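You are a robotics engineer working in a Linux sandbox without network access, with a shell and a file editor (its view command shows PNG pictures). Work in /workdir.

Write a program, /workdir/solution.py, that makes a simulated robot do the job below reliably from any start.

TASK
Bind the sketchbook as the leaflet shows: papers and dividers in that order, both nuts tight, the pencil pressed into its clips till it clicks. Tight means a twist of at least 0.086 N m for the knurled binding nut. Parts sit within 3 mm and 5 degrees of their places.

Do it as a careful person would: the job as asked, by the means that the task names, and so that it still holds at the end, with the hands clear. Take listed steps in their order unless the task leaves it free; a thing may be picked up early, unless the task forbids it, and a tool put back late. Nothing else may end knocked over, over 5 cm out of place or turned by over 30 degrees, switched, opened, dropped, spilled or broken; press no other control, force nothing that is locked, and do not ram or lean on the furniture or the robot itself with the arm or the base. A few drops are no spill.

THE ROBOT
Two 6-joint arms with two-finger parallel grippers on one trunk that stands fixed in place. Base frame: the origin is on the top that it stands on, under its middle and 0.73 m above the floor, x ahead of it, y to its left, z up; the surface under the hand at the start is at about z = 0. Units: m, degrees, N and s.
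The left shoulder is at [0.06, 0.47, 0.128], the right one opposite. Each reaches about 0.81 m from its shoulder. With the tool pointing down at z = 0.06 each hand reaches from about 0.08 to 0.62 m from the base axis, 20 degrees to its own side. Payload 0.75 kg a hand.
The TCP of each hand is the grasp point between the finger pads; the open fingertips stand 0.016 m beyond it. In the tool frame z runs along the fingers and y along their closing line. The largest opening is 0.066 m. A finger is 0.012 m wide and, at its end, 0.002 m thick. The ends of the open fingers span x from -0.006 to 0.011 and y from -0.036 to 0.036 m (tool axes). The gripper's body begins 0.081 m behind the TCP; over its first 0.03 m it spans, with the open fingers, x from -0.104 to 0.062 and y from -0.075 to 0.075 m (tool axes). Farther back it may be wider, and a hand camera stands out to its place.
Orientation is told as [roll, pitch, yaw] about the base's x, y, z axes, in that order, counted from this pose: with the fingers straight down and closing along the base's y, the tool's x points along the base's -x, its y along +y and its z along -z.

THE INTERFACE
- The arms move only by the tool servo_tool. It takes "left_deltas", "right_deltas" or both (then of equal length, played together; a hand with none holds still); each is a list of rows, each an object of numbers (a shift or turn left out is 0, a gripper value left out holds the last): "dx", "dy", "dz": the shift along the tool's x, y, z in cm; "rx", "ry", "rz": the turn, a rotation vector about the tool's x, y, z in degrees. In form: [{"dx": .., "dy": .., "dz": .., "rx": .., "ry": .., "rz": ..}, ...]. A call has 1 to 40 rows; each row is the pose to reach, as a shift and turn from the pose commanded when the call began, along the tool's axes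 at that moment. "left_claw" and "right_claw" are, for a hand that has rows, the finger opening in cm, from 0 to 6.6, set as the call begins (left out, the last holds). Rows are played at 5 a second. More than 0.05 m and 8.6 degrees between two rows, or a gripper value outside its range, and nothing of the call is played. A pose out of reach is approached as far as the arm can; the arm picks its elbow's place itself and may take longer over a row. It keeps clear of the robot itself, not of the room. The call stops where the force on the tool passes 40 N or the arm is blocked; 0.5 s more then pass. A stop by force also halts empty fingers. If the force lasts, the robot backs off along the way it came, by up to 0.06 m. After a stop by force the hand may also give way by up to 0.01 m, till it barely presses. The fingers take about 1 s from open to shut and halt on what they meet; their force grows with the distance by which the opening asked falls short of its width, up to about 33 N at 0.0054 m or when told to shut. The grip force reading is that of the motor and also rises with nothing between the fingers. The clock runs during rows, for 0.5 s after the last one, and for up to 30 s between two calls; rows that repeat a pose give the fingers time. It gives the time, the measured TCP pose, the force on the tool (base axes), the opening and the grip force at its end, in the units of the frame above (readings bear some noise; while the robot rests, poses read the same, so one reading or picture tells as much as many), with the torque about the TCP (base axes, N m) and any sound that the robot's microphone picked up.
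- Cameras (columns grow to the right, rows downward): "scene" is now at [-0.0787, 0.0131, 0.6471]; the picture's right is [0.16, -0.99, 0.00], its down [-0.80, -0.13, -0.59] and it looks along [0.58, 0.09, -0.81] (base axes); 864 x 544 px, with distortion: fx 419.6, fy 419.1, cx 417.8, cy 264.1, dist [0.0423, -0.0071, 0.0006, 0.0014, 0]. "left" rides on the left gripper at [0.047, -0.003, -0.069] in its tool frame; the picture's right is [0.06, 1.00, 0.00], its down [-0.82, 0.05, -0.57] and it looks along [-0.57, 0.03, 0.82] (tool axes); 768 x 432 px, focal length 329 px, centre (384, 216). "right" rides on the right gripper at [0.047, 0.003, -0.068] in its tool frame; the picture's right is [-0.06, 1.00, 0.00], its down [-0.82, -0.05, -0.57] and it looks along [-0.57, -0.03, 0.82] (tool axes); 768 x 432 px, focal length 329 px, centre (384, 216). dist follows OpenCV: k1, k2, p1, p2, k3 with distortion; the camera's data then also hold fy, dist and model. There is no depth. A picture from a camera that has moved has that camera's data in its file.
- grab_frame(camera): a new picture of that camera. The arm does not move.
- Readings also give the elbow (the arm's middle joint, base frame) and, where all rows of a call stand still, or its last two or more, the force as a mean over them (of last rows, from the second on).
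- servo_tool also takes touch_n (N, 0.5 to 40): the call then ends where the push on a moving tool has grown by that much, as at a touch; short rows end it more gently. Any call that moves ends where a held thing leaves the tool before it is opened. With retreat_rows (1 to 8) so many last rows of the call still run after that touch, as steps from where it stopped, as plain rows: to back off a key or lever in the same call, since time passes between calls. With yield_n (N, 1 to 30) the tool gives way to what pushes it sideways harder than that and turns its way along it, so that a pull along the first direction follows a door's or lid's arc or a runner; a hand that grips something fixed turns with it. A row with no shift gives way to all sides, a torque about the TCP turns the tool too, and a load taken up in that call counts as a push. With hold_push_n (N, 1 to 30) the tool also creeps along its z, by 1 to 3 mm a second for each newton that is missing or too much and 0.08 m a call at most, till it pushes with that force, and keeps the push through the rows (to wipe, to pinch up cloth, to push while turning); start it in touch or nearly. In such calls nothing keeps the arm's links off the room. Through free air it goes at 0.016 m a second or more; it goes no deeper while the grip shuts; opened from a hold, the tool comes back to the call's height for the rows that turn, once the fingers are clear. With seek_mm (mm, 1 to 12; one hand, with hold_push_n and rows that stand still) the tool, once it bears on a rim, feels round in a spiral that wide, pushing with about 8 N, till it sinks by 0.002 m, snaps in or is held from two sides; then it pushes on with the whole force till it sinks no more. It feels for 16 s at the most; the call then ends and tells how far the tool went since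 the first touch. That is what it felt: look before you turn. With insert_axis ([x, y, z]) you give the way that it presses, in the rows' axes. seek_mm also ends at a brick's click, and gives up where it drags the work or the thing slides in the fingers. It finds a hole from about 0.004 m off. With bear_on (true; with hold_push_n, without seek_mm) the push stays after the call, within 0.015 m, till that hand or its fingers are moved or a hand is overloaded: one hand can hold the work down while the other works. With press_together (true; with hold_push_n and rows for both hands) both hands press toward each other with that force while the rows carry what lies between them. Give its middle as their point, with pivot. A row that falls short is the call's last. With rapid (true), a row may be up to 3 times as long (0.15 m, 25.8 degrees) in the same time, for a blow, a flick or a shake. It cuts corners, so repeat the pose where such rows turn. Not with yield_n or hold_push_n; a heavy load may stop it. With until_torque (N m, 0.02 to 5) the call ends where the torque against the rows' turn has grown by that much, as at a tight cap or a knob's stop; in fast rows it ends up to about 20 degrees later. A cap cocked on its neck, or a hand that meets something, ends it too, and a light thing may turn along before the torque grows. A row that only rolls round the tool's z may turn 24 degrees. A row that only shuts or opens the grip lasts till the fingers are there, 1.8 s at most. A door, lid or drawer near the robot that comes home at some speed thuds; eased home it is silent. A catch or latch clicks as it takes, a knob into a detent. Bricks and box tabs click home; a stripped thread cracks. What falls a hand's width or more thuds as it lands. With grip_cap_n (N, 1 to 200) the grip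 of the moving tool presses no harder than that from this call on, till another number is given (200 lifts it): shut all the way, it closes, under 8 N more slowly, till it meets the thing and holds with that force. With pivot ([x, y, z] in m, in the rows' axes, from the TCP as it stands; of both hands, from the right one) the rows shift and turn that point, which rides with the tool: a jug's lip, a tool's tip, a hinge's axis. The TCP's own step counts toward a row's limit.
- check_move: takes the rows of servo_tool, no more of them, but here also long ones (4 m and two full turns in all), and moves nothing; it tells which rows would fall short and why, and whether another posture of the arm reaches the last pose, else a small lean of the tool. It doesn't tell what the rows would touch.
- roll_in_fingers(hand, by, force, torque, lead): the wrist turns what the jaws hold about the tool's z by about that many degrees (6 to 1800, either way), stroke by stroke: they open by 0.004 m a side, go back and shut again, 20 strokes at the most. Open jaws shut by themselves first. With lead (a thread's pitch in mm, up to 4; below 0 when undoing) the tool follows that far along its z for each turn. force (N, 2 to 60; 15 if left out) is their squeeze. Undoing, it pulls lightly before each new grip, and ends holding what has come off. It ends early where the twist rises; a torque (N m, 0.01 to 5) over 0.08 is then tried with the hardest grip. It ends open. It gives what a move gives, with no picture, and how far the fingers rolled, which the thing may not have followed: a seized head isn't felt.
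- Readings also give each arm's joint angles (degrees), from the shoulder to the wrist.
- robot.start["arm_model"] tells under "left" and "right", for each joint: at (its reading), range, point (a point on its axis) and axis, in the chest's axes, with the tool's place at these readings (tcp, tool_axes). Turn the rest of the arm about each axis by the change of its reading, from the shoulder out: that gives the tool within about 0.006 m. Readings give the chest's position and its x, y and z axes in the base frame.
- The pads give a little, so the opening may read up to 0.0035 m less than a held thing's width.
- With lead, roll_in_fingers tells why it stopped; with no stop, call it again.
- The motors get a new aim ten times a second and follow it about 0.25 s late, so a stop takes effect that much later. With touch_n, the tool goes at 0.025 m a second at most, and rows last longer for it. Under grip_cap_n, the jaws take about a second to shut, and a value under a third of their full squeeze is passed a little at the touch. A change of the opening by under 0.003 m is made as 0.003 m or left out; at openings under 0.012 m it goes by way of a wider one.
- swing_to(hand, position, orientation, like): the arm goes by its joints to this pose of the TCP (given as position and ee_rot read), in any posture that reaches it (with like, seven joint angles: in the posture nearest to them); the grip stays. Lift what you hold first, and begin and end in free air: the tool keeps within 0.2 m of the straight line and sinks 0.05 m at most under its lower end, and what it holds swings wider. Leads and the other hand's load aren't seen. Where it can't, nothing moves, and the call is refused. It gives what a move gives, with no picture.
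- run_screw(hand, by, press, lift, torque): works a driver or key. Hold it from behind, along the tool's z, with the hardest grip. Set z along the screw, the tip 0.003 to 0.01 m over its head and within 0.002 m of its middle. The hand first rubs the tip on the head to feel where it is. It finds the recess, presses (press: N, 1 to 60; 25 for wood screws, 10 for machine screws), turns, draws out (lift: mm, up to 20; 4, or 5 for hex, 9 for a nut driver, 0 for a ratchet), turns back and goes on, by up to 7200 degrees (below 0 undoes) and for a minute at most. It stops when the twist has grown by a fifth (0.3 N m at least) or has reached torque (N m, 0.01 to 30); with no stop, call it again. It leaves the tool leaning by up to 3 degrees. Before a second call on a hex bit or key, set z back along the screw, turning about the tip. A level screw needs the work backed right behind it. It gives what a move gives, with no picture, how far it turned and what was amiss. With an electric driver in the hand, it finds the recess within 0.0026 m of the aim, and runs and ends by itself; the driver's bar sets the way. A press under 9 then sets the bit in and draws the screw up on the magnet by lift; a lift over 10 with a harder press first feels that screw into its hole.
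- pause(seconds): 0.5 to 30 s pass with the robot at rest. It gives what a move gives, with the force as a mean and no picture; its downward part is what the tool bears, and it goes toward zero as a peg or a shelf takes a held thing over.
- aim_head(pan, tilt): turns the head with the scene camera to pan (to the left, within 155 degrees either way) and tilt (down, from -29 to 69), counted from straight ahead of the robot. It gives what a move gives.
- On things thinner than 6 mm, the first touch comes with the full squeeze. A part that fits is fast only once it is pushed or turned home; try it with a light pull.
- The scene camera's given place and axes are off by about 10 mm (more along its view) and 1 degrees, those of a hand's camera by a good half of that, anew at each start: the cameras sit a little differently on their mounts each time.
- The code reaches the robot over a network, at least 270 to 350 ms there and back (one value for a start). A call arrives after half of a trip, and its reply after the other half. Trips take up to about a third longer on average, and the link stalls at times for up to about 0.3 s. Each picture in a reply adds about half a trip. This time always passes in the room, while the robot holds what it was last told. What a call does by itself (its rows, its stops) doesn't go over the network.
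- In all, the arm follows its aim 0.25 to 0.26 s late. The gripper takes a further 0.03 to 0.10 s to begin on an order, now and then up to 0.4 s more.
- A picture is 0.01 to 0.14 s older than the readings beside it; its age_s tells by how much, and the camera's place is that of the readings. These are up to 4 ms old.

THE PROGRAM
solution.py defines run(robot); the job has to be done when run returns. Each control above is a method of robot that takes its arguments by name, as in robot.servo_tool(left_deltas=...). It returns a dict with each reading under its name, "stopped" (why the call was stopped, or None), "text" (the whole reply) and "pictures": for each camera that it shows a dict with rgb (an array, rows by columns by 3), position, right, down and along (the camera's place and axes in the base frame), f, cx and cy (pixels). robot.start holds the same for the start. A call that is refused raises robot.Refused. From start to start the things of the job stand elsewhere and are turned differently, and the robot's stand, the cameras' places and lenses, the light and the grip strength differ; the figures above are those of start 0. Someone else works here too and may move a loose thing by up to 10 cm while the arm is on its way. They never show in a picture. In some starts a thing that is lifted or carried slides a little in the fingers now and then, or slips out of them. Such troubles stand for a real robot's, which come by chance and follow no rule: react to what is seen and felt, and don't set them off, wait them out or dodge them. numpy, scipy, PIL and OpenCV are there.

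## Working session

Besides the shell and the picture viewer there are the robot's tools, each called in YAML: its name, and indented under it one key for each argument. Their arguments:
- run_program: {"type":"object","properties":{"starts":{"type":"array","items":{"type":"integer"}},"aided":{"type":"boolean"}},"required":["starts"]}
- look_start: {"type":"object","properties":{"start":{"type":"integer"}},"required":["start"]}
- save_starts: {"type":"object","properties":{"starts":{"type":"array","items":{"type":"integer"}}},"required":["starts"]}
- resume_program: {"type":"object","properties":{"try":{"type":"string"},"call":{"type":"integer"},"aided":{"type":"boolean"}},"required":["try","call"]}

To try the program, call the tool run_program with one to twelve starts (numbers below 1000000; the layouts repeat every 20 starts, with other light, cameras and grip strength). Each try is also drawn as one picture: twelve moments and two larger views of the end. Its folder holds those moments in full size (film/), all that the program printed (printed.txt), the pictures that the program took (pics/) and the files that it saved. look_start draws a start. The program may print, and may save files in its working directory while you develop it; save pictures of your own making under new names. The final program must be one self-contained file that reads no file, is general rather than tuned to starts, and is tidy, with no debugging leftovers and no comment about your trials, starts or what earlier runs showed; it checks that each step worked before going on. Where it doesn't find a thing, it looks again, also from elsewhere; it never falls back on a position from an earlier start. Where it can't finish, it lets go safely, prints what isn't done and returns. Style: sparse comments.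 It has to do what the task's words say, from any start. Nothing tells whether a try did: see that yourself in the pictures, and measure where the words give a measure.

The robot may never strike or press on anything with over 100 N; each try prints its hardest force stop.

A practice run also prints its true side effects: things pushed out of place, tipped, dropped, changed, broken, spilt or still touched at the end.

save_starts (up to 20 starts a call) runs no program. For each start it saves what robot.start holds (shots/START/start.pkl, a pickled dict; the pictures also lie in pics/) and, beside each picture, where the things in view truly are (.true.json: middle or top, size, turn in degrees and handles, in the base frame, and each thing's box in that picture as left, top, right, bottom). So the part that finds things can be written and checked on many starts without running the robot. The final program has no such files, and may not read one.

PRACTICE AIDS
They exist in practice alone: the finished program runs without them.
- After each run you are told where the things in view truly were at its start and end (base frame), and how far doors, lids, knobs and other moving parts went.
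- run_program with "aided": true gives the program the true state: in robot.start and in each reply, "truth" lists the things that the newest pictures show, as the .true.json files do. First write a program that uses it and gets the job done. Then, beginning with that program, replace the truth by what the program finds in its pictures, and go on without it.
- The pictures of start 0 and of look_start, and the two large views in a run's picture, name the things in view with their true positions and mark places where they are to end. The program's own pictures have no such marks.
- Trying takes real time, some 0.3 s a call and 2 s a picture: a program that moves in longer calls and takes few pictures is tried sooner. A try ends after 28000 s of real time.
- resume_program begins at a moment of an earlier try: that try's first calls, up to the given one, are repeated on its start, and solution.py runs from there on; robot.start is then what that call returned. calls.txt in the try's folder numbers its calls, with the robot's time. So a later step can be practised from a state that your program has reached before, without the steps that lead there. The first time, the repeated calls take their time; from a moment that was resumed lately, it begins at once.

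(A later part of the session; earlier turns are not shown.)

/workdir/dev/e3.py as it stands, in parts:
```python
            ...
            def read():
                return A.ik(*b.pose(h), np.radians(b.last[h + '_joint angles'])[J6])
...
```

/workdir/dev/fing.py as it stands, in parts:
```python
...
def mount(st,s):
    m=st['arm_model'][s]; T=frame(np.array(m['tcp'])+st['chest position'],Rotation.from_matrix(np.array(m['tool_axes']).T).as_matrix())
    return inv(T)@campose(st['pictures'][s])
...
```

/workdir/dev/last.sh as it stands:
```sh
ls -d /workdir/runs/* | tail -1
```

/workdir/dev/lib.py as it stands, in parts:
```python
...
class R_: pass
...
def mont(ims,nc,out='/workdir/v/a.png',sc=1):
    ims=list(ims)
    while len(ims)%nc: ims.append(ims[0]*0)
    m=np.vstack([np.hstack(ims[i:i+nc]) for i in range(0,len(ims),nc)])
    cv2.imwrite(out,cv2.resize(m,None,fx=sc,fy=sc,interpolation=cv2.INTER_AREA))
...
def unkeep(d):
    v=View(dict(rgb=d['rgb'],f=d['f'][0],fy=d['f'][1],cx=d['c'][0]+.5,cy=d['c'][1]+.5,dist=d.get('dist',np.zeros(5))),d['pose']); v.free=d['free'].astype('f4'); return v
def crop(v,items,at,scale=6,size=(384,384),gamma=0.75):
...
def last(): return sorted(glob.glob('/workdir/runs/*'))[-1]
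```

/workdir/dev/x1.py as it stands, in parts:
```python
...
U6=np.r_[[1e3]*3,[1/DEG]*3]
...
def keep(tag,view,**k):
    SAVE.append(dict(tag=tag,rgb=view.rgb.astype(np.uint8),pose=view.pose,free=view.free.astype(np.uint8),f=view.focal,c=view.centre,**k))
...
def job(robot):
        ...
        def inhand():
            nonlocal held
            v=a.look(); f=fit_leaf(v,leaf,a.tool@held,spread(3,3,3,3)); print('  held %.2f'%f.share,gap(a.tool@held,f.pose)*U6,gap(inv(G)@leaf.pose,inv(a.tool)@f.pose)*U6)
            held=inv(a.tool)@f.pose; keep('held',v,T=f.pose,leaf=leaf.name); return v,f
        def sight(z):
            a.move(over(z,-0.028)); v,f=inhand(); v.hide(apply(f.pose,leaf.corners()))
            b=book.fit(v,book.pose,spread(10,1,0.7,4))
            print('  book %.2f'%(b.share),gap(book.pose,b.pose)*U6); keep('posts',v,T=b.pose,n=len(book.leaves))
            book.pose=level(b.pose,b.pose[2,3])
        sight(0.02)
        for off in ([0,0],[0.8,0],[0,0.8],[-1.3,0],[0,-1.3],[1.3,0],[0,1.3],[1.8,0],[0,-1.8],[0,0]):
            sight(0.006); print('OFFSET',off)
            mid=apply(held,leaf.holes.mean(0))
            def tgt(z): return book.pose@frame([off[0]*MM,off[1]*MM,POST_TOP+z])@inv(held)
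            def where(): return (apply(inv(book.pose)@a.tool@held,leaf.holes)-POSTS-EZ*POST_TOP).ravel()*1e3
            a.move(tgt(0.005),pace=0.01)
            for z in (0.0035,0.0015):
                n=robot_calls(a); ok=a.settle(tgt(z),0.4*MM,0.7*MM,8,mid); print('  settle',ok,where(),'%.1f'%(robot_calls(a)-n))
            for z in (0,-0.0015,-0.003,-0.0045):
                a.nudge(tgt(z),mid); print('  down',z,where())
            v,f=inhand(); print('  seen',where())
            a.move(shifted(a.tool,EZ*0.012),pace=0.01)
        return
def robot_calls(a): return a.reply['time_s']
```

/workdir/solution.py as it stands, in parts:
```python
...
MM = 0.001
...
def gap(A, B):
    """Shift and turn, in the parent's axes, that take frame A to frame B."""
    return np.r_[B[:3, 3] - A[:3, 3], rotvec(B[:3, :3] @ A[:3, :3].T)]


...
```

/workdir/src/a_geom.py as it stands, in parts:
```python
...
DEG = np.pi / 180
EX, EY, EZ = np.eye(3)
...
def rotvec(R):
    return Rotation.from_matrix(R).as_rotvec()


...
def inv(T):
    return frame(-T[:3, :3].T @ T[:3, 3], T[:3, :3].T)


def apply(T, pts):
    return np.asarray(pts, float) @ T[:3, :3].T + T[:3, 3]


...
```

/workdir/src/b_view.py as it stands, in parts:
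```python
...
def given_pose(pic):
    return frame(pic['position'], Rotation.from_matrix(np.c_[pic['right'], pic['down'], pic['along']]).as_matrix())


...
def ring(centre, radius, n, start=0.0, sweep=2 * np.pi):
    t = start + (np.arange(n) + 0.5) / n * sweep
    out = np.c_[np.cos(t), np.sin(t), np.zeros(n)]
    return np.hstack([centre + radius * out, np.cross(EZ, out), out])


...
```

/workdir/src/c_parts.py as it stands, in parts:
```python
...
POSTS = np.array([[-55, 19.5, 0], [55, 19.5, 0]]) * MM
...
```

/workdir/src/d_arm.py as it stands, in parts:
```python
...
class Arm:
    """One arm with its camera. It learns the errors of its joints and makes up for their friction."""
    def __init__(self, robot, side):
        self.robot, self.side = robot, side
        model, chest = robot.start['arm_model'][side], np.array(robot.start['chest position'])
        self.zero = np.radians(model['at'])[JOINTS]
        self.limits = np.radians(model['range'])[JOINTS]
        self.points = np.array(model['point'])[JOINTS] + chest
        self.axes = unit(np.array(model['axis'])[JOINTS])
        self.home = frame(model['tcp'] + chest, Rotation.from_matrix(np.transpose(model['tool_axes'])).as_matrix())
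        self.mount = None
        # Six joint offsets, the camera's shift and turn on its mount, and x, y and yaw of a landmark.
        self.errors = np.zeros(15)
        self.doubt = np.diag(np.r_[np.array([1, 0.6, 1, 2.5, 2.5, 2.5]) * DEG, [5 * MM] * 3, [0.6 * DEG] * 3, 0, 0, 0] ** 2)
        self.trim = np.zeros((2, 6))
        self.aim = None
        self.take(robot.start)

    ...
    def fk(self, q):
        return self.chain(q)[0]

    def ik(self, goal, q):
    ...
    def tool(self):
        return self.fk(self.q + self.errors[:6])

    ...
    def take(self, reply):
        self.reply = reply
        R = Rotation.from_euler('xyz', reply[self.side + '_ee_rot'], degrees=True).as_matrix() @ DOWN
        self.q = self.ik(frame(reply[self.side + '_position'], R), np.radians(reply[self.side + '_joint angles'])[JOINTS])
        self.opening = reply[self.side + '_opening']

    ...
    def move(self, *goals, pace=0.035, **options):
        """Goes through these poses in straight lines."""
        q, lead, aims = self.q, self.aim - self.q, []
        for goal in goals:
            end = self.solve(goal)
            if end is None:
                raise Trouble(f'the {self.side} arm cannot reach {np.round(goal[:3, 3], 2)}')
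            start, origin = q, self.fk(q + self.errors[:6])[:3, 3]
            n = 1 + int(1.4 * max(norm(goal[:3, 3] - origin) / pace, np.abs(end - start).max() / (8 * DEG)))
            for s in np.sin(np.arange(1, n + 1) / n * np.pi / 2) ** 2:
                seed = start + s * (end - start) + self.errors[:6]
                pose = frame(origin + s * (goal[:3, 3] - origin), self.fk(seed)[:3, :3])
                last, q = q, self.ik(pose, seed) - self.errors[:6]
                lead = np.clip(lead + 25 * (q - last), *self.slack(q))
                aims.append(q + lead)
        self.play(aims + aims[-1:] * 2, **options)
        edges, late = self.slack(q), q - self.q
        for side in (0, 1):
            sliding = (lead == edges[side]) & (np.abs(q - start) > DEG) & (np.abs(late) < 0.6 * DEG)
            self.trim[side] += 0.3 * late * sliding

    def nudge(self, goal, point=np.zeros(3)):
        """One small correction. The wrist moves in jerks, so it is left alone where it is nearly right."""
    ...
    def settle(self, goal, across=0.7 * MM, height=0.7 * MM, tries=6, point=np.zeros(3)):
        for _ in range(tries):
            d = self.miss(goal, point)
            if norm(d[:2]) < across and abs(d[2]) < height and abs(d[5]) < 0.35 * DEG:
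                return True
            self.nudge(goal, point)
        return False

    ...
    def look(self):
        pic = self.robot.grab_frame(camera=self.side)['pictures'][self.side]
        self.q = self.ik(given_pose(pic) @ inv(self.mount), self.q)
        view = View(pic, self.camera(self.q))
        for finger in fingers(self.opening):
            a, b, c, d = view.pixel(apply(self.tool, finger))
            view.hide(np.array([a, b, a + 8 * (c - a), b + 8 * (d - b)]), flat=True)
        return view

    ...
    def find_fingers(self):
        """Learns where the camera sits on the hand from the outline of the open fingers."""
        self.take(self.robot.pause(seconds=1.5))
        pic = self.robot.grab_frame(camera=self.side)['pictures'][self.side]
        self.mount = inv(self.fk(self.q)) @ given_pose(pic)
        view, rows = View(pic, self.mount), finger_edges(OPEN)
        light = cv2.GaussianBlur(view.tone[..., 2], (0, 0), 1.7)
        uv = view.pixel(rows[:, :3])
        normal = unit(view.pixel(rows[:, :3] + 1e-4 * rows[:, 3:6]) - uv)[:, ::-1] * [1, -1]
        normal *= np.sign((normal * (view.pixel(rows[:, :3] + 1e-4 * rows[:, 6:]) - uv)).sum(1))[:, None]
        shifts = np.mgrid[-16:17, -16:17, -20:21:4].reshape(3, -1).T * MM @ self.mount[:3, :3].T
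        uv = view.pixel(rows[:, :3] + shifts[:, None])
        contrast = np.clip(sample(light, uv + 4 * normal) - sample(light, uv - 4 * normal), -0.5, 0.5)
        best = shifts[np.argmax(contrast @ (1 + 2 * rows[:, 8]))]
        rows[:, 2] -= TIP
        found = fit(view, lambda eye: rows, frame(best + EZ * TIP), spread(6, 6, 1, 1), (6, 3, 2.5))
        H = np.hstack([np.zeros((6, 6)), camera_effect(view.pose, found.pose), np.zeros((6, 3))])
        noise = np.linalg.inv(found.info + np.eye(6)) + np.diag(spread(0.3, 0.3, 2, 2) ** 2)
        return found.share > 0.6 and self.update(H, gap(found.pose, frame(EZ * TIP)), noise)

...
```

```bash
cd /workdir; cat > dev/t8.py <<'EOF'
exec(open('/workdir/dev/lib.py').read())
for i,s in ((2,'left'),(1,'left')):
    d=pickle.load(open(f'/workdir/runs/005_start{i}/data.pkl','rb')); r=R_(); r.start=d['start']
    a=Arm(r,s); g=1 if s=='left' else -1
    for x in [x for x in d['D'] if x['side']==s]:
        T=a.fk(x['q']); e=np.array(x['pic']['position'])-apply(T,[0.0468,-0.0029*g,-0.069])
        print(x['tag'][:8],'base',e*1e3,'tool',T[:3,:3].T@e*1e3,'rot',(rotvec((inv(T)@given_pose(x['pic']))[:3,:3])-[-0.49,-0.461,1.459])/DEG,'q',np.round(x['q']/DEG),x['opening'])
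for i in range(20):
    r=R_(); r.start=pickle.load(open(f'/workdir/shots/{i}/start.pkl','rb')); o=[]
    for s in ('left','right'):
        a=Arm(r,s); o+=[(inv(a.tool)@given_pose(r.start['pictures'][s]))[:3,3]*1e3]
    print(i,*o)
EOF
python3 dev/t8.py
```

```text
open66 base [ 0.03 -1.02 -0.  ] tool [-0.03 -1.02 -0.  ] rot [-0.05 -0.03 -0.02] q [ 55.  -5. 102.  -0.  84.  55.] 0.066
open45 base [ 0.31 -0.06 -0.29] tool [-0.31 -0.06  0.29] rot [-0.03 -0.07 -0.03] q [ 55.  -5. 101.  -0.  84.  55.] 0.0448
open25 base [ 0.63  0.02 -0.22] tool [-0.63  0.02  0.22] rot [ 0.01  0.03 -0.09] q [ 55.  -5. 101.   0.  84.  55.] 0.0248
open12 base [ 0.43 -0.   -0.23] tool [-0.43 -0.    0.23] rot [-0.07  0.04 -0.08] q [ 55.  -5. 101.   0.  84.  55.] 0.012
white pa base [ 1.28  0.28 -0.4 ] tool [0.28 1.28 0.4 ] rot [ 0.01 -0.01  0.02] q [ 24.  -7. 115.  -0.  72. -66.] 0.066
white pa base [ 0.84 -0.03 -0.27] tool [-0.04  0.84  0.26] rot [-0.02  0.   -0.05] q [ 27.  -0. 120.   0.  61. -63.] 0.066
brown pa base [ 2.04 -0.18 -0.  ] tool [-0.18  2.04 -0.01] rot [ 0.04 -0.01 -0.  ] q [ 19.   9.  97.  -0.  75. -72.] 0.066
brown pa base [ 1.   -0.13 -0.16] tool [-0.14  1.    0.15] rot [-0.06  0.02 -0.07] q [ 21.  13. 101.  -0.  66. -68.] 0.066
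black pa base [ 0.36  0.13 -0.18] tool [0.13 0.36 0.18] rot [0.02 0.06 0.05] q [ 32. -21. 128.  -0.  73. -57.] 0.066
black pa base [ 1.4   0.38 -0.62] tool [0.38 1.4  0.62] rot [0.2  0.19 0.03] q [ 36. -14. 134.   0.  60. -54.] 0.066
back cov base [ 0.5   0.08 -0.2 ] tool [-0.51 -0.04  0.2 ] rot [-0.03 -0.06 -0.05] q [66. 42. 49.  0. 89. 80.] 0.066
back cov base [ 0.67  0.04 -0.52] tool [-0.43  0.51  0.52] rot [-0.01  0.   -0.01] q [63. 35. 61. -0. 84. 17.] 0.066
back cov base [ 0.82 -0.34 -0.01] tool [-0.71 -0.53  0.01] rot [-0.   -0.02 -0.03] q [66. 42. 49.  0. 89. 80.] 0.066
back cov base [ 0.45  0.63 -1.52] tool [-0.7  -0.3   1.53] rot [-0.21 -0.01 -0.01] q [ 64.  50.  38.   0.  94. 138.] 0.066
back cov base [ 0.51 -0.07  0.24] tool [-0.48 -0.19 -0.24] rot [ 0.05 -0.11 -0.09] q [64. 44. 45. -0. 91. 78.] 0.066
back cov base [ 0.58  0.12 -0.34] tool [-0.59 -0.03  0.33] rot [-0.02 -0.08 -0.04] q [66. 42. 48.  0. 90. 80.] 0.066
back cov base [ 1.08  0.09 -0.19] tool [-1.07 -0.17  0.19] rot [ 0.03  0.   -0.07] q [67. 40. 52.  0. 89. 81.] 0.066
back cov base [ 0.66 -0.03 -0.27] tool [-0.63 -0.19  0.27] rot [ 0.02 -0.07 -0.09] q [66. 42. 48.  0. 90. 79.] 0.066
back cov base [ 0.44 -0.37 -0.35] tool [-0.34 -0.47  0.34] rot [-0.06 -0.02 -0.08] q [65. 38. 55.  0. 87. 79.] 0.066
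back cov base [ 0.21  0.18 -0.08] tool [-0.25  0.12  0.08] rot [-0.08 -0.02 -0.03] q [65. 42. 48.  0. 90. 80.] 0.066
back cov base [ 0.97 -0.1  -0.19] tool [-0.92 -0.33  0.19] rot [-0.03 -0.05 -0.04] q [66. 47. 38.  0. 95. 80.] 0.066
back cov base [ 0.4  -0.3   0.56] tool [-0.31 -0.39 -0.56] rot [-0.13 -0.02 -0.07] q [66. 42. 48. -0. 90. 80.] 0.066
back cov base [ 0.62 -0.61 -0.79] tool [-0.46 -0.74  0.79] rot [ 0.08 -0.06 -0.05] q [66. 42. 45.  0. 93. 80.] 0.066
back cov base [ 0.37 -0.6  -2.51] tool [-0.21 -0.68  2.51] rot [-0.23  0.22 -0.01] q [66. 42. 48. -0. 90. 80.] 0.066
back cov base [ 0.51 -0.36  0.2 ] tool [-0.41 -0.48 -0.2 ] rot [-0.05 -0.05 -0.12] q [66. 42. 51.  0. 87. 80.] 0.066
back cov base [ 0.38 -0.07 -0.83] tool [-0.35 -0.16  0.83] rot [ 0.03  0.04 -0.08] q [66. 42. 48. -0. 89. 80.] 0.066
open66 base [ 0.46 -0.96 -0.36] tool [-0.47 -0.96  0.35] rot [-0.08 -0.03 -0.03] q [ 55.  -5. 101.   0.  84.  54.] 0.066
open45 base [ 0.87 -0.36 -0.25] tool [-0.87 -0.36  0.25] rot [-0.04  0.06  0.02] q [ 55.  -5. 101.  -0.  84.  55.] 0.045
open25 base [ 0.39 -0.3  -0.38] tool [-0.38 -0.3   0.38] rot [-0.07  0.03  0.03] q [ 55.  -5. 101.  -0.  83.  55.] 0.025
open12 base [ 0.29 -0.2  -0.48] tool [-0.28 -0.2   0.48] rot [-0.08 -0.02  0.03] q [ 55.  -5. 101.  -0.  84.  55.] 0.012
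white pa base [ 0.93 -0.07 -0.5 ] tool [-0.04  0.93  0.5 ] rot [ 0.08 -0.    0.14] q [ 14. -10. 118.  -0.  72. -78.] 0.0653
white pa base [ 0.68 -0.2  -0.81] tool [-0.17  0.69  0.81] rot [ 0.03 -0.17  0.01] q [ 18.  -4. 124.   0.  60. -74.] 0.0653
brown pa base [ 1.82 -0.16 -0.01] tool [-0.1   1.83  0.  ] rot [0.11 0.07 0.05] q [ 11.   6. 100.  -0.  74. -81.] 0.0653
brown pa base [ 0.58 -0.3  -0.51] tool [-0.28  0.59  0.51] rot [ 0.04 -0.15 -0.01] q [ 15.  10. 106.   0.  64. -77.] 0.0653
black pa base [ 0.1   0.4  -0.21] tool [0.4  0.08 0.21] rot [ 0.1   0.04 -0.  ] q [ 19. -26. 132.   0.  74. -73.] 0.0653
black pa base [ 0.96  0.04 -0.36] tool [0.07 0.96 0.34] rot [ 0.16 -0.03 -0.05] q [ 25. -20. 139.  -0.  61. -68.] 0.0653
back cov base [ 0.73 -0.15  0.04] tool [-0.2   0.72 -0.04] rot [ 0.14 -0.03 -0.05] q [ 54.  20.  86.   0.  74. -32.] 0.0653
back cov base [ 0.99 -0.37 -0.09] tool [0.61 0.86 0.1 ] rot [-0.05  0.02  0.08] q [ 52.  26.  75.  -0.  78. -94.] 0.0653
back cov base [ 1.03 -0.13 -0.08] tool [-0.21  1.02  0.08] rot [0.09 0.02 0.05] q [ 54.  20.  85.  -0.  75. -32.] 0.0653
back cov base [ 0.61  0.02 -0.65] tool [-0.54  0.29  0.65] rot [-0.03  0.02  0.05] q [59. 20. 85.  0. 74. 33.] 0.0653
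back cov base [ 0.95 -0.31 -0.24] tool [-0.38  0.93  0.24] rot [ 0.02  0.04 -0.02] q [ 53.  22.  82.  -0.  76. -33.] 0.0653
back cov base [ 1.33  0.17 -0.66] tool [0.07 1.35 0.65] rot [0.03 0.07 0.05] q [ 54.  20.  86.   0.  75. -32.] 0.0653
back cov base [ 1.14 -0.06 -0.31] tool [-0.15  1.13  0.31] rot [0.04 0.03 0.05] q [ 56.  18.  88.   0.  74. -30.] 0.0653
back cov base [ 0.29  0.12 -0.41] tool [0.1  0.29 0.41] rot [-0.02 -0.07 -0.08] q [ 54.  20.  85.  -0.  74. -32.] 0.0653
back cov base [ 0.98 -0.05 -1.03] tool [-0.12  0.98  1.03] rot [ 0.07  0.1  -0.  ] q [ 53.  18.  89.  -0.  74. -33.] 0.0653
back cov base [ 0.82 -0.   -0.51] tool [-0.06  0.82  0.51] rot [ 0.01 -0.05  0.02] q [ 54.  20.  85.   0.  75. -32.] 0.0653
back cov base [ 0.86 -0.18 -0.4 ] tool [-0.24  0.84  0.4 ] rot [ 0.   -0.09 -0.01] q [ 55.  23.  81.  -0.  76. -31.] 0.0653
back cov base [ 0.85  0.01 -0.02] tool [-0.05  0.85  0.02] rot [-0.01 -0.03  0.03] q [ 54.  20.  85.   0.  75. -32.] 0.0653
back cov base [ 0.77 -0.07 -0.28] tool [-0.13  0.76  0.28] rot [ 0.14 -0.01  0.06] q [ 54.  19.  83.  -0.  77. -32.] 0.0653
back cov base [ 1.04 -0.35  0.17] tool [-0.41  1.02 -0.17] rot [0.01 0.02 0.01] q [ 54.  20.  85.  -0.  75. -32.] 0.0653
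back cov base [ 0.8  -0.21 -0.32] tool [-0.26  0.78  0.31] rot [ 0.08  0.03 -0.05] q [ 54.  21.  87.  -0.  73. -32.] 0.0653
back cov base [ 0.89 -0.19 -0.11] tool [-0.25  0.88  0.12] rot [0.   0.11 0.13] q [ 54.  20.  85.  -0.  74. -32.] 0.0653
0 [ 45.98  -2.68 -68.91] [ 46.86   3.07 -69.29]
1 [ 46.58  -2.98 -68.71] [ 46.98   3.16 -69.21]
2 [ 46.08  -3.16 -68.42] [ 47.04   2.9  -69.16]
3 [ 48.99  -2.13 -67.59] [ 47.08   3.18 -69.1 ]
4 [ 46.47  -2.96 -68.81] [ 46.92   3.2  -68.84]
5 [ 47.6   -3.48 -68.82] [ 47.21   2.67 -69.32]
6 [ 46.68  -1.86 -68.8 ] [ 47.2    3.08 -69.12]
7 [ 46.61  -2.12 -68.82] [ 47.22   2.98 -68.81]
8 [ 47.7   -3.34 -68.64] [ 46.98   2.72 -69.39]
9 [ 46.39  -3.32 -68.81] [ 46.9    2.6  -69.01]
10 [ 47.37  -3.36 -68.51] [ 47.3    2.66 -68.92]
11 [ 46.29  -2.74 -68.64] [ 47.07   2.78 -69.19]
12 [ 47.68  -2.42 -68.81] [ 47.38   2.72 -69.19]
13 [ 46.8   -1.66 -68.72] [ 47.32   2.9  -69.23]
14 [ 47.2   -3.4  -68.62] [ 46.9    2.88 -69.22]
15 [ 47.39  -3.48 -69.02] [ 47.22   2.8  -68.84]
16 [ 46.9   -1.94 -69.02] [ 47.32   3.22 -69.23]
17 [ 44.56  -2.23 -65.81] [ 47.18   3.36 -69.11]
18 [ 47.58  -3.48 -68.51] [ 46.98   2.7  -69.09]
19 [ 46.27  -3.06 -68.71] [ 46.72   2.74 -68.82]
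```

```bash
cd /workdir; python3 - <<'EOF'
s=open('src/d_arm.py').read()
s=s.replace("        self.mount = None\n","        self.mount = inv(self.home) @ given_pose(robot.start['pictures'][side])\n        self.mount[:3, 3] = np.array([46.8, -2.9 if side == 'left' else 2.9, -69]) * MM\n")
s=s.replace('''        self.take(self.robot.pause(seconds=1.5))
''','')
s=s.replace("        self.mount = inv(self.fk(self.q)) @ given_pose(pic)\n","")
s=s.replace("        self.q = self.ik(given_pose(pic) @ inv(self.mount), self.q)\n","")
s=s.replace("aims + aims[-1:] * 2","aims + aims[-1:] * 3")
open('src/d_arm.py','w').write(s)
s=open('dev/x1.py').read()
s=s.replace("([0,0],[0.8,0],[0,0.8],[-1.3,0],[0,-1.3],[1.3,0],[0,1.3],[1.8,0],[0,-1.8],[0,0])","([0,0],[0,0],[0.6,0],[0,0.6],[-0.6,0],[0,-0.6],[1,0],[0,1],[-1,0],[0,-1])")
s=s.replace("""            for z in (0,-0.0015,-0.003,-0.0045):
                a.nudge(tgt(z),mid); print('  down',z,where())
""","""            for z in (0,-0.001,-0.002):
                a.nudge(tgt(z),mid); print('  down',z,where())
""")
s=s.replace("v,f=inhand(); print('  seen',where())","v,f=inhand(); print('  seen',where()); keep('hole',v,T=f.pose,B=book.pose)")
s=s.replace("print('  held %.2f'%f.share,gap(a.tool@held,f.pose)*U6,gap(inv(G)@leaf.pose,inv(a.tool)@f.pose)*U6)","print('  held %.2f'%f.share,gap(inv(G)@leaf.pose,inv(a.tool)@f.pose)*U6)")
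s=s.replace("n=robot_calls(a); ok=a.settle(tgt(z),0.4*MM,0.7*MM,8,mid); print('  settle',ok,where(),'%.1f'%(robot_calls(a)-n))","n=robot_calls(a); ok=a.settle(tgt(z),0.4*MM if z<0.002 else MM,0.7*MM,8,mid); print('  settle',ok,where(),'%.1f'%(robot_calls(a)-n))")
open('dev/x1.py','w').write(s)
EOF
cat src/*.py dev/x1.py > solution.py
```

```text
(no output)
```

run_program:
  starts: [2]
  aided: true

```text
start 2: the program ran to its end; ended at 257 s after 180 calls; force stops 0; side effects: book white is still touched; picture: runs/010_start2/film.png
truly, at the start (base frame, m): back cover middle [0.319, -0.018, 0.025], turned -166.0 degrees; white paper block middle [0.344, 0.305, 0.03], turned -90.0 degrees; red divider card middle [0.32, -0.248, 0.027], turned -95.0 degrees; brown paper block middle [0.431, 0.305, 0.03], turned -90.0 degrees; yellow divider card middle [0.233, -0.24, 0.027], turned -95.0 degrees; black paper block middle [0.257, 0.305, 0.03], turned -90.0 degrees; front cover middle [0.407, -0.256, 0.033], turned -95.0 degrees; walnut spine strip middle [0.332, -0.124, 0.028], turned -5.0 degrees; knurled binding nut middle [0.245, 0.18, 0.025], turned -90.0 degrees; knurled binding nut middle [0.3, 0.18, 0.025], turned -90.0 degrees; orange pocket pencil middle [0.405, 0.18, 0.029], turned 0.0 degrees; cover parts board middle [0.328, -0.22, 0.016], turned -95.0 degrees; paper parts board middle [0.35, 0.275, 0.016], turned -90.0 degrees; leaflet middle [0.618, -0.011, 0.133], turned -90.0 degrees
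truly, at the end (base frame, m): back cover middle [0.236, 0.016, 0.025], turned -92.0 degrees; white paper block middle [0.235, 0.012, 0.066], turned -92.0 degrees; red divider card middle [0.32, -0.248, 0.027], turned -95.0 degrees; yellow divider card middle [0.233, -0.24, 0.027], turned -95.0 degrees; black paper block middle [0.257, 0.305, 0.03], turned -90.0 degrees; front cover middle [0.407, -0.256, 0.033], turned -95.0 degrees; walnut spine strip middle [0.332, -0.124, 0.028], turned -5.0 degrees; knurled binding nut middle [0.245, 0.18, 0.025], turned -90.0 degrees; knurled binding nut middle [0.3, 0.18, 0.025], turned -90.0 degrees; cover parts board middle [0.328, -0.22, 0.016], turned -95.0 degrees; paper parts board middle [0.35, 0.275, 0.016], turned -90.0 degrees; leaflet middle [0.618, -0.011, 0.133], turned -90.0 degrees
 0.19 0.28]
  down -0.002 [ 0.02  0.62  0.09  0.01 -0.09 -0.03]
  held 1.00 [ 0.82  0.06  0.91  0.07  3.73 -0.1 ]
  seen [-0.01  0.62  0.34 -0.01 -0.1  -0.5 ]
  held 1.00 [ 0.81  0.06  0.83  0.14  3.57 -0.09]
  book 0.63 [ 0.23 -0.05  0.03 -0.07  0.18  0.01]
OFFSET [0, -0.6]
  settle True [-0.16 -0.66  3.68 -0.16 -0.39  3.  ] 1.2
  settle True [-0.02 -0.41  1.4  -0.02 -1.02  1.44] 4.8
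  down 0 [ 0.14 -0.9   0.49  0.14 -0.57  0.6 ]
  down -0.001 [ 0.34 -0.8   0.09  0.34 -0.48  0.2 ]
  down -0.002 [ 1.08  0.22  0.05  1.08  0.57 -0.04]
  held 1.00 [ 0.84  0.06  0.96  0.05  3.89 -0.1 ]
  seen [ 1.05  0.21  0.26  1.05  0.58 -0.45]
  held 1.00 [ 0.84  0.06  0.95  0.08  3.9  -0.09]
  book 0.62 [-0.    0.33  0.08  0.28  0.14 -0.06]
OFFSET [1, 0]
  settle True [ 0.11 -0.54  3.16  0.11 -0.25  2.77] 0.0
  settle True [ 0.79  0.22  1.75  0.79 -0.08  1.33] 2.4
  down 0 [ 1.27  0.05  0.29  1.27 -0.28  0.09]
  down -0.001 [ 1.3   0.03  0.02  1.3  -0.32  0.01]
  down -0.002 [ 1.4   0.03  0.02  1.4  -0.31  0.01]
  held 1.00 [ 0.87  0.07  1.12  0.02  4.27 -0.1 ]
  seen [ 1.39  0.03  0.23  1.38 -0.3  -0.5 ]
  held 1.00 [ 0.87  0.06  1.09  0.09  4.26 -0.09]
  book 0.62 [ 0.05 -0.39 -0.31  0.13  0.24 -0.09]
OFFSET [0, 1]
  settle True [0.3  1.49 3.82 0.3  1.19 3.47] 0.0
  settle True [-0.04  1.18  1.69 -0.04  0.61  1.52] 4.9
  down 0 [0.85 2.02 0.48 0.85 1.78 0.9 ]
  down -0.001 [0.92 2.14 0.45 0.92 1.91 0.68]
  down -0.002 [0.83 2.03 0.15 0.83 1.79 0.38]
  held 1.00 [ 0.91  0.07  1.3  -0.05  4.78 -0.08]
  seen [ 0.8   2.05  0.48  0.8   1.8  -0.29]
  held 1.00 [ 0.88  0.06  1.17 -0.01  4.52 -0.07]
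  book 0.59 [ 0.1  -0.18 -0.6   0.14  0.28 -0.04]
OFFSET [-1, 0]
  settle True [-0.97 -0.1   3.92 -0.97 -0.5   4.01] 2.4
  settle True [-0.77 -0.26  0.9  -0.77  0.04  1.05] 6.1
  down 0 [-0.75  0.67  0.94 -0.75  0.78  1.25]
  down -0.001 [-0.84  0.79  0.59 -0.84  0.9   0.91]
  down -0.002 [-1.6   0.07 -2.03 -1.6   0.57 -2.64]
  held 1.00 [ 0.7   0.08  0.27 -0.1   2.53 -0.11]
  seen [-1.48  0.05 -3.   -1.53  0.63  0.21]
  held 1.00 [ 0.68  0.08  0.23 -0.05  2.46 -0.11]
  book 0.62 [-0.17 -0.31  0.31 -0.21  0.11  0.13]
OFFSET [0, -1]
  settle True [ 0.17 -0.68  3.61  0.16 -0.66  3.11] 4.8
  settle True [-0.05 -1.17  2.   -0.05 -1.24  2.3 ] 2.5
  down 0 [-0.54 -0.73  0.73 -0.54 -0.61  0.66]
  down -0.001 [-0.14 -0.54  0.63 -0.14 -0.21  0.59]
  down -0.002 [ 0.85 -0.3   0.65  0.85 -0.71  0.37]
  held 1.00 [ 0.69  0.09  0.33 -0.08  2.7  -0.12]
  seen [ 0.83 -0.31  0.79  0.83 -0.7   0.05]
```

```bash
cd /workdir; head -85 $(sh dev/last.sh)/printed.txt | cut -c1-100 | tail -74; cat > dev/t7.py <<'EOF'
exec(open('/workdir/dev/lib.py').read())
S=pickle.load(open(last()+'/views.pkl','rb')); ims=[]
for h in [d for d in S if d['tag']=='hole']:
    v=unkeep(h); T=h['T']
    ims.append(crop(v,[(lambda e:np.vstack([ring(POSTS[0],0.003,30)]),T),(lambda e:np.vstack([ring(POSTS[0]+EZ*0.05,0.0014,16),ring(POSTS[0]+EZ*0.048,0.0025,24)]),h['B'])],apply(T,POSTS[0]+EZ*0.006),6,(300,300)))
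mont(ims,5)
EOF
python3 dev/t7.py
```

```text
white paper block 0.74 1.00 [ 0.03 -0.52  0.1   0.47  0.22 -0.03]
at [-0.19  0.74 -0.07  0.2  -0.05 -0.07]
opening 0.0552 25.8
  held 1.00 [ 0.7   0.05  0.5   0.3   2.61 -0.09]
  book 0.91 [ 0.52 -0.4  -0.26  0.    0.07 -0.4 ]
  held 1.00 [ 0.71  0.04  0.49  0.24  2.6  -0.09]
  book 0.91 [-0.15 -0.2   0.08  0.04  0.13  0.11]
OFFSET [0, 0]
  settle True [ 0.27 -0.34  3.57  0.27 -0.73  3.22] 1.2
  settle True [ 0.24 -0.44  1.59  0.23 -0.16  2.1 ] 7.3
  down 0 [0.33 0.31 1.49 0.33 0.41 1.98]
  down -0.001 [ 0.38  0.2  -0.23  0.38  0.28 -0.13]
  down -0.002 [-0.02 -0.09 -3.67 -0.02 -0.6  -4.37]
  held 1.00 [ 0.72  0.05  0.52  0.26  2.66 -0.09]
  seen [-0.03 -0.08 -3.65 -0.03 -0.59 -4.47]
  held 1.00 [ 0.71  0.05  0.55  0.22  2.68 -0.1 ]
  book 0.83 [-0.64  0.79  0.54 -0.05  0.15 -0.12]
OFFSET [0, 0]
  settle True [-0.04 -0.28  3.57 -0.04 -0.27  3.46] 1.2
  settle False [ 0.15 -0.23  1.92  0.15 -0.05  1.84] 9.8
  down 0 [0.64 0.08 1.52 0.64 0.26 1.43]
  down -0.001 [ 0.72  0.54 -1.81  0.72  1.03 -1.67]
  down -0.002 [-1.53 -0.58 -4.01 -1.53 -0.14 -4.45]
  held 1.00 [ 0.73  0.04  0.53  0.17  2.72 -0.09]
  seen [-1.55 -0.58 -3.94 -1.55 -0.16 -4.45]
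  held 1.00 [ 0.73  0.04  0.53  0.19  2.73 -0.09]
  book 0.56 [-0.38 -0.48 -0.06 -0.05  0.18  1.07]
OFFSET [0.6, 0]
  settle True [1.25 0.53 3.94 1.24 0.17 4.43] 6.0
  settle True [0.64 0.11 2.01 0.64 0.68 2.18] 1.2
  down 0 [ 0.26 -0.34 -0.1   0.26  0.42 -0.47]
  down -0.001 [ 0.62 -0.12 -0.1   0.62  0.26 -0.49]
  down -0.002 [ 1.13  0.19 -0.4   1.13  0.55 -0.2 ]
  held 1.00 [ 0.77  0.06  0.71  0.15  3.21 -0.11]
  seen [ 1.09  0.18 -0.1   1.09  0.58 -0.83]
  held 1.00 [ 0.78  0.05  0.71  0.14  3.24 -0.1 ]
  book 0.65 [-0.18  0.56 -0.05  0.06  0.2  -0.1 ]
OFFSET [0, 0.6]
  settle True [-0.15  0.82  3.41 -0.16  0.44  2.9 ] 2.4
  settle True [-0.21  0.77  1.75 -0.21  0.7   1.85] 7.3
  down 0 [ 0.44 -0.09  0.62  0.44 -0.93  0.5 ]
  down -0.001 [ 0.62  0.14  0.22  0.62 -0.18  0.48]
  down -0.002 [0.46 0.84 0.04 0.46 1.3  0.15]
  held 1.00 [ 0.79  0.05  0.73  0.15  3.32 -0.1 ]
  seen [0.46 0.83 0.08 0.45 1.3  0.06]
  held 1.00 [ 0.79  0.07  0.78  0.15  3.36 -0.11]
  book 0.64 [ 0.   -0.53 -0.24 -0.01  0.22  0.13]
OFFSET [-0.6, 0]
  settle True [-1.13 -0.25  3.99 -1.13 -0.55  3.84] 0.0
  settle False [0.93 0.81 2.72 0.92 0.48 3.38] 9.8
  down 0 [0.59 0.67 1.23 0.59 0.32 1.69]
  down -0.001 [0.03 0.55 0.21 0.03 0.19 0.28]
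  down -0.002 [ 0.02  0.62  0.09  0.01 -0.09 -0.03]
  held 1.00 [ 0.82  0.06  0.91  0.07  3.73 -0.1 ]
  seen [-0.01  0.62  0.34 -0.01 -0.1  -0.5 ]
  held 1.00 [ 0.81  0.06  0.83  0.14  3.57 -0.09]
  book 0.63 [ 0.23 -0.05  0.03 -0.07  0.18  0.01]
OFFSET [0, -0.6]
  settle True [-0.16 -0.66  3.68 -0.16 -0.39  3.  ] 1.2
  settle True [-0.02 -0.41  1.4  -0.02 -1.02  1.44] 4.8
  down 0 [ 0.14 -0.9   0.49  0.14 -0.57  0.6 ]
  down -0.001 [ 0.34 -0.8   0.09  0.34 -0.48  0.2 ]
  down -0.002 [ 1.08  0.22  0.05  1.08  0.57 -0.04]
  held 1.00 [ 0.84  0.06  0.96  0.05  3.89 -0.1 ]
  seen [ 1.05  0.21  0.26  1.05  0.58 -0.45]
  held 1.00 [ 0.84  0.06  0.95  0.08  3.9  -0.09]
  book 0.62 [-0.    0.33  0.08  0.28  0.14 -0.06]
OFFSET [1, 0]
  settle True [ 0.11 -0.54  3.16  0.11 -0.25  2.77] 0.0
  settle True [ 0.79  0.22  1.75  0.79 -0.08  1.33] 2.4
  down 0 [ 1.27  0.05  0.29  1.27 -0.28  0.09]
  down -0.001 [ 1.3   0.03  0.02  1.3  -0.32  0.01]
  down -0.002 [ 1.4   0.03  0.02  1.4  -0.31  0.01]
  held 1.00 [ 0.87  0.07  1.12  0.02  4.27 -0.1 ]
```

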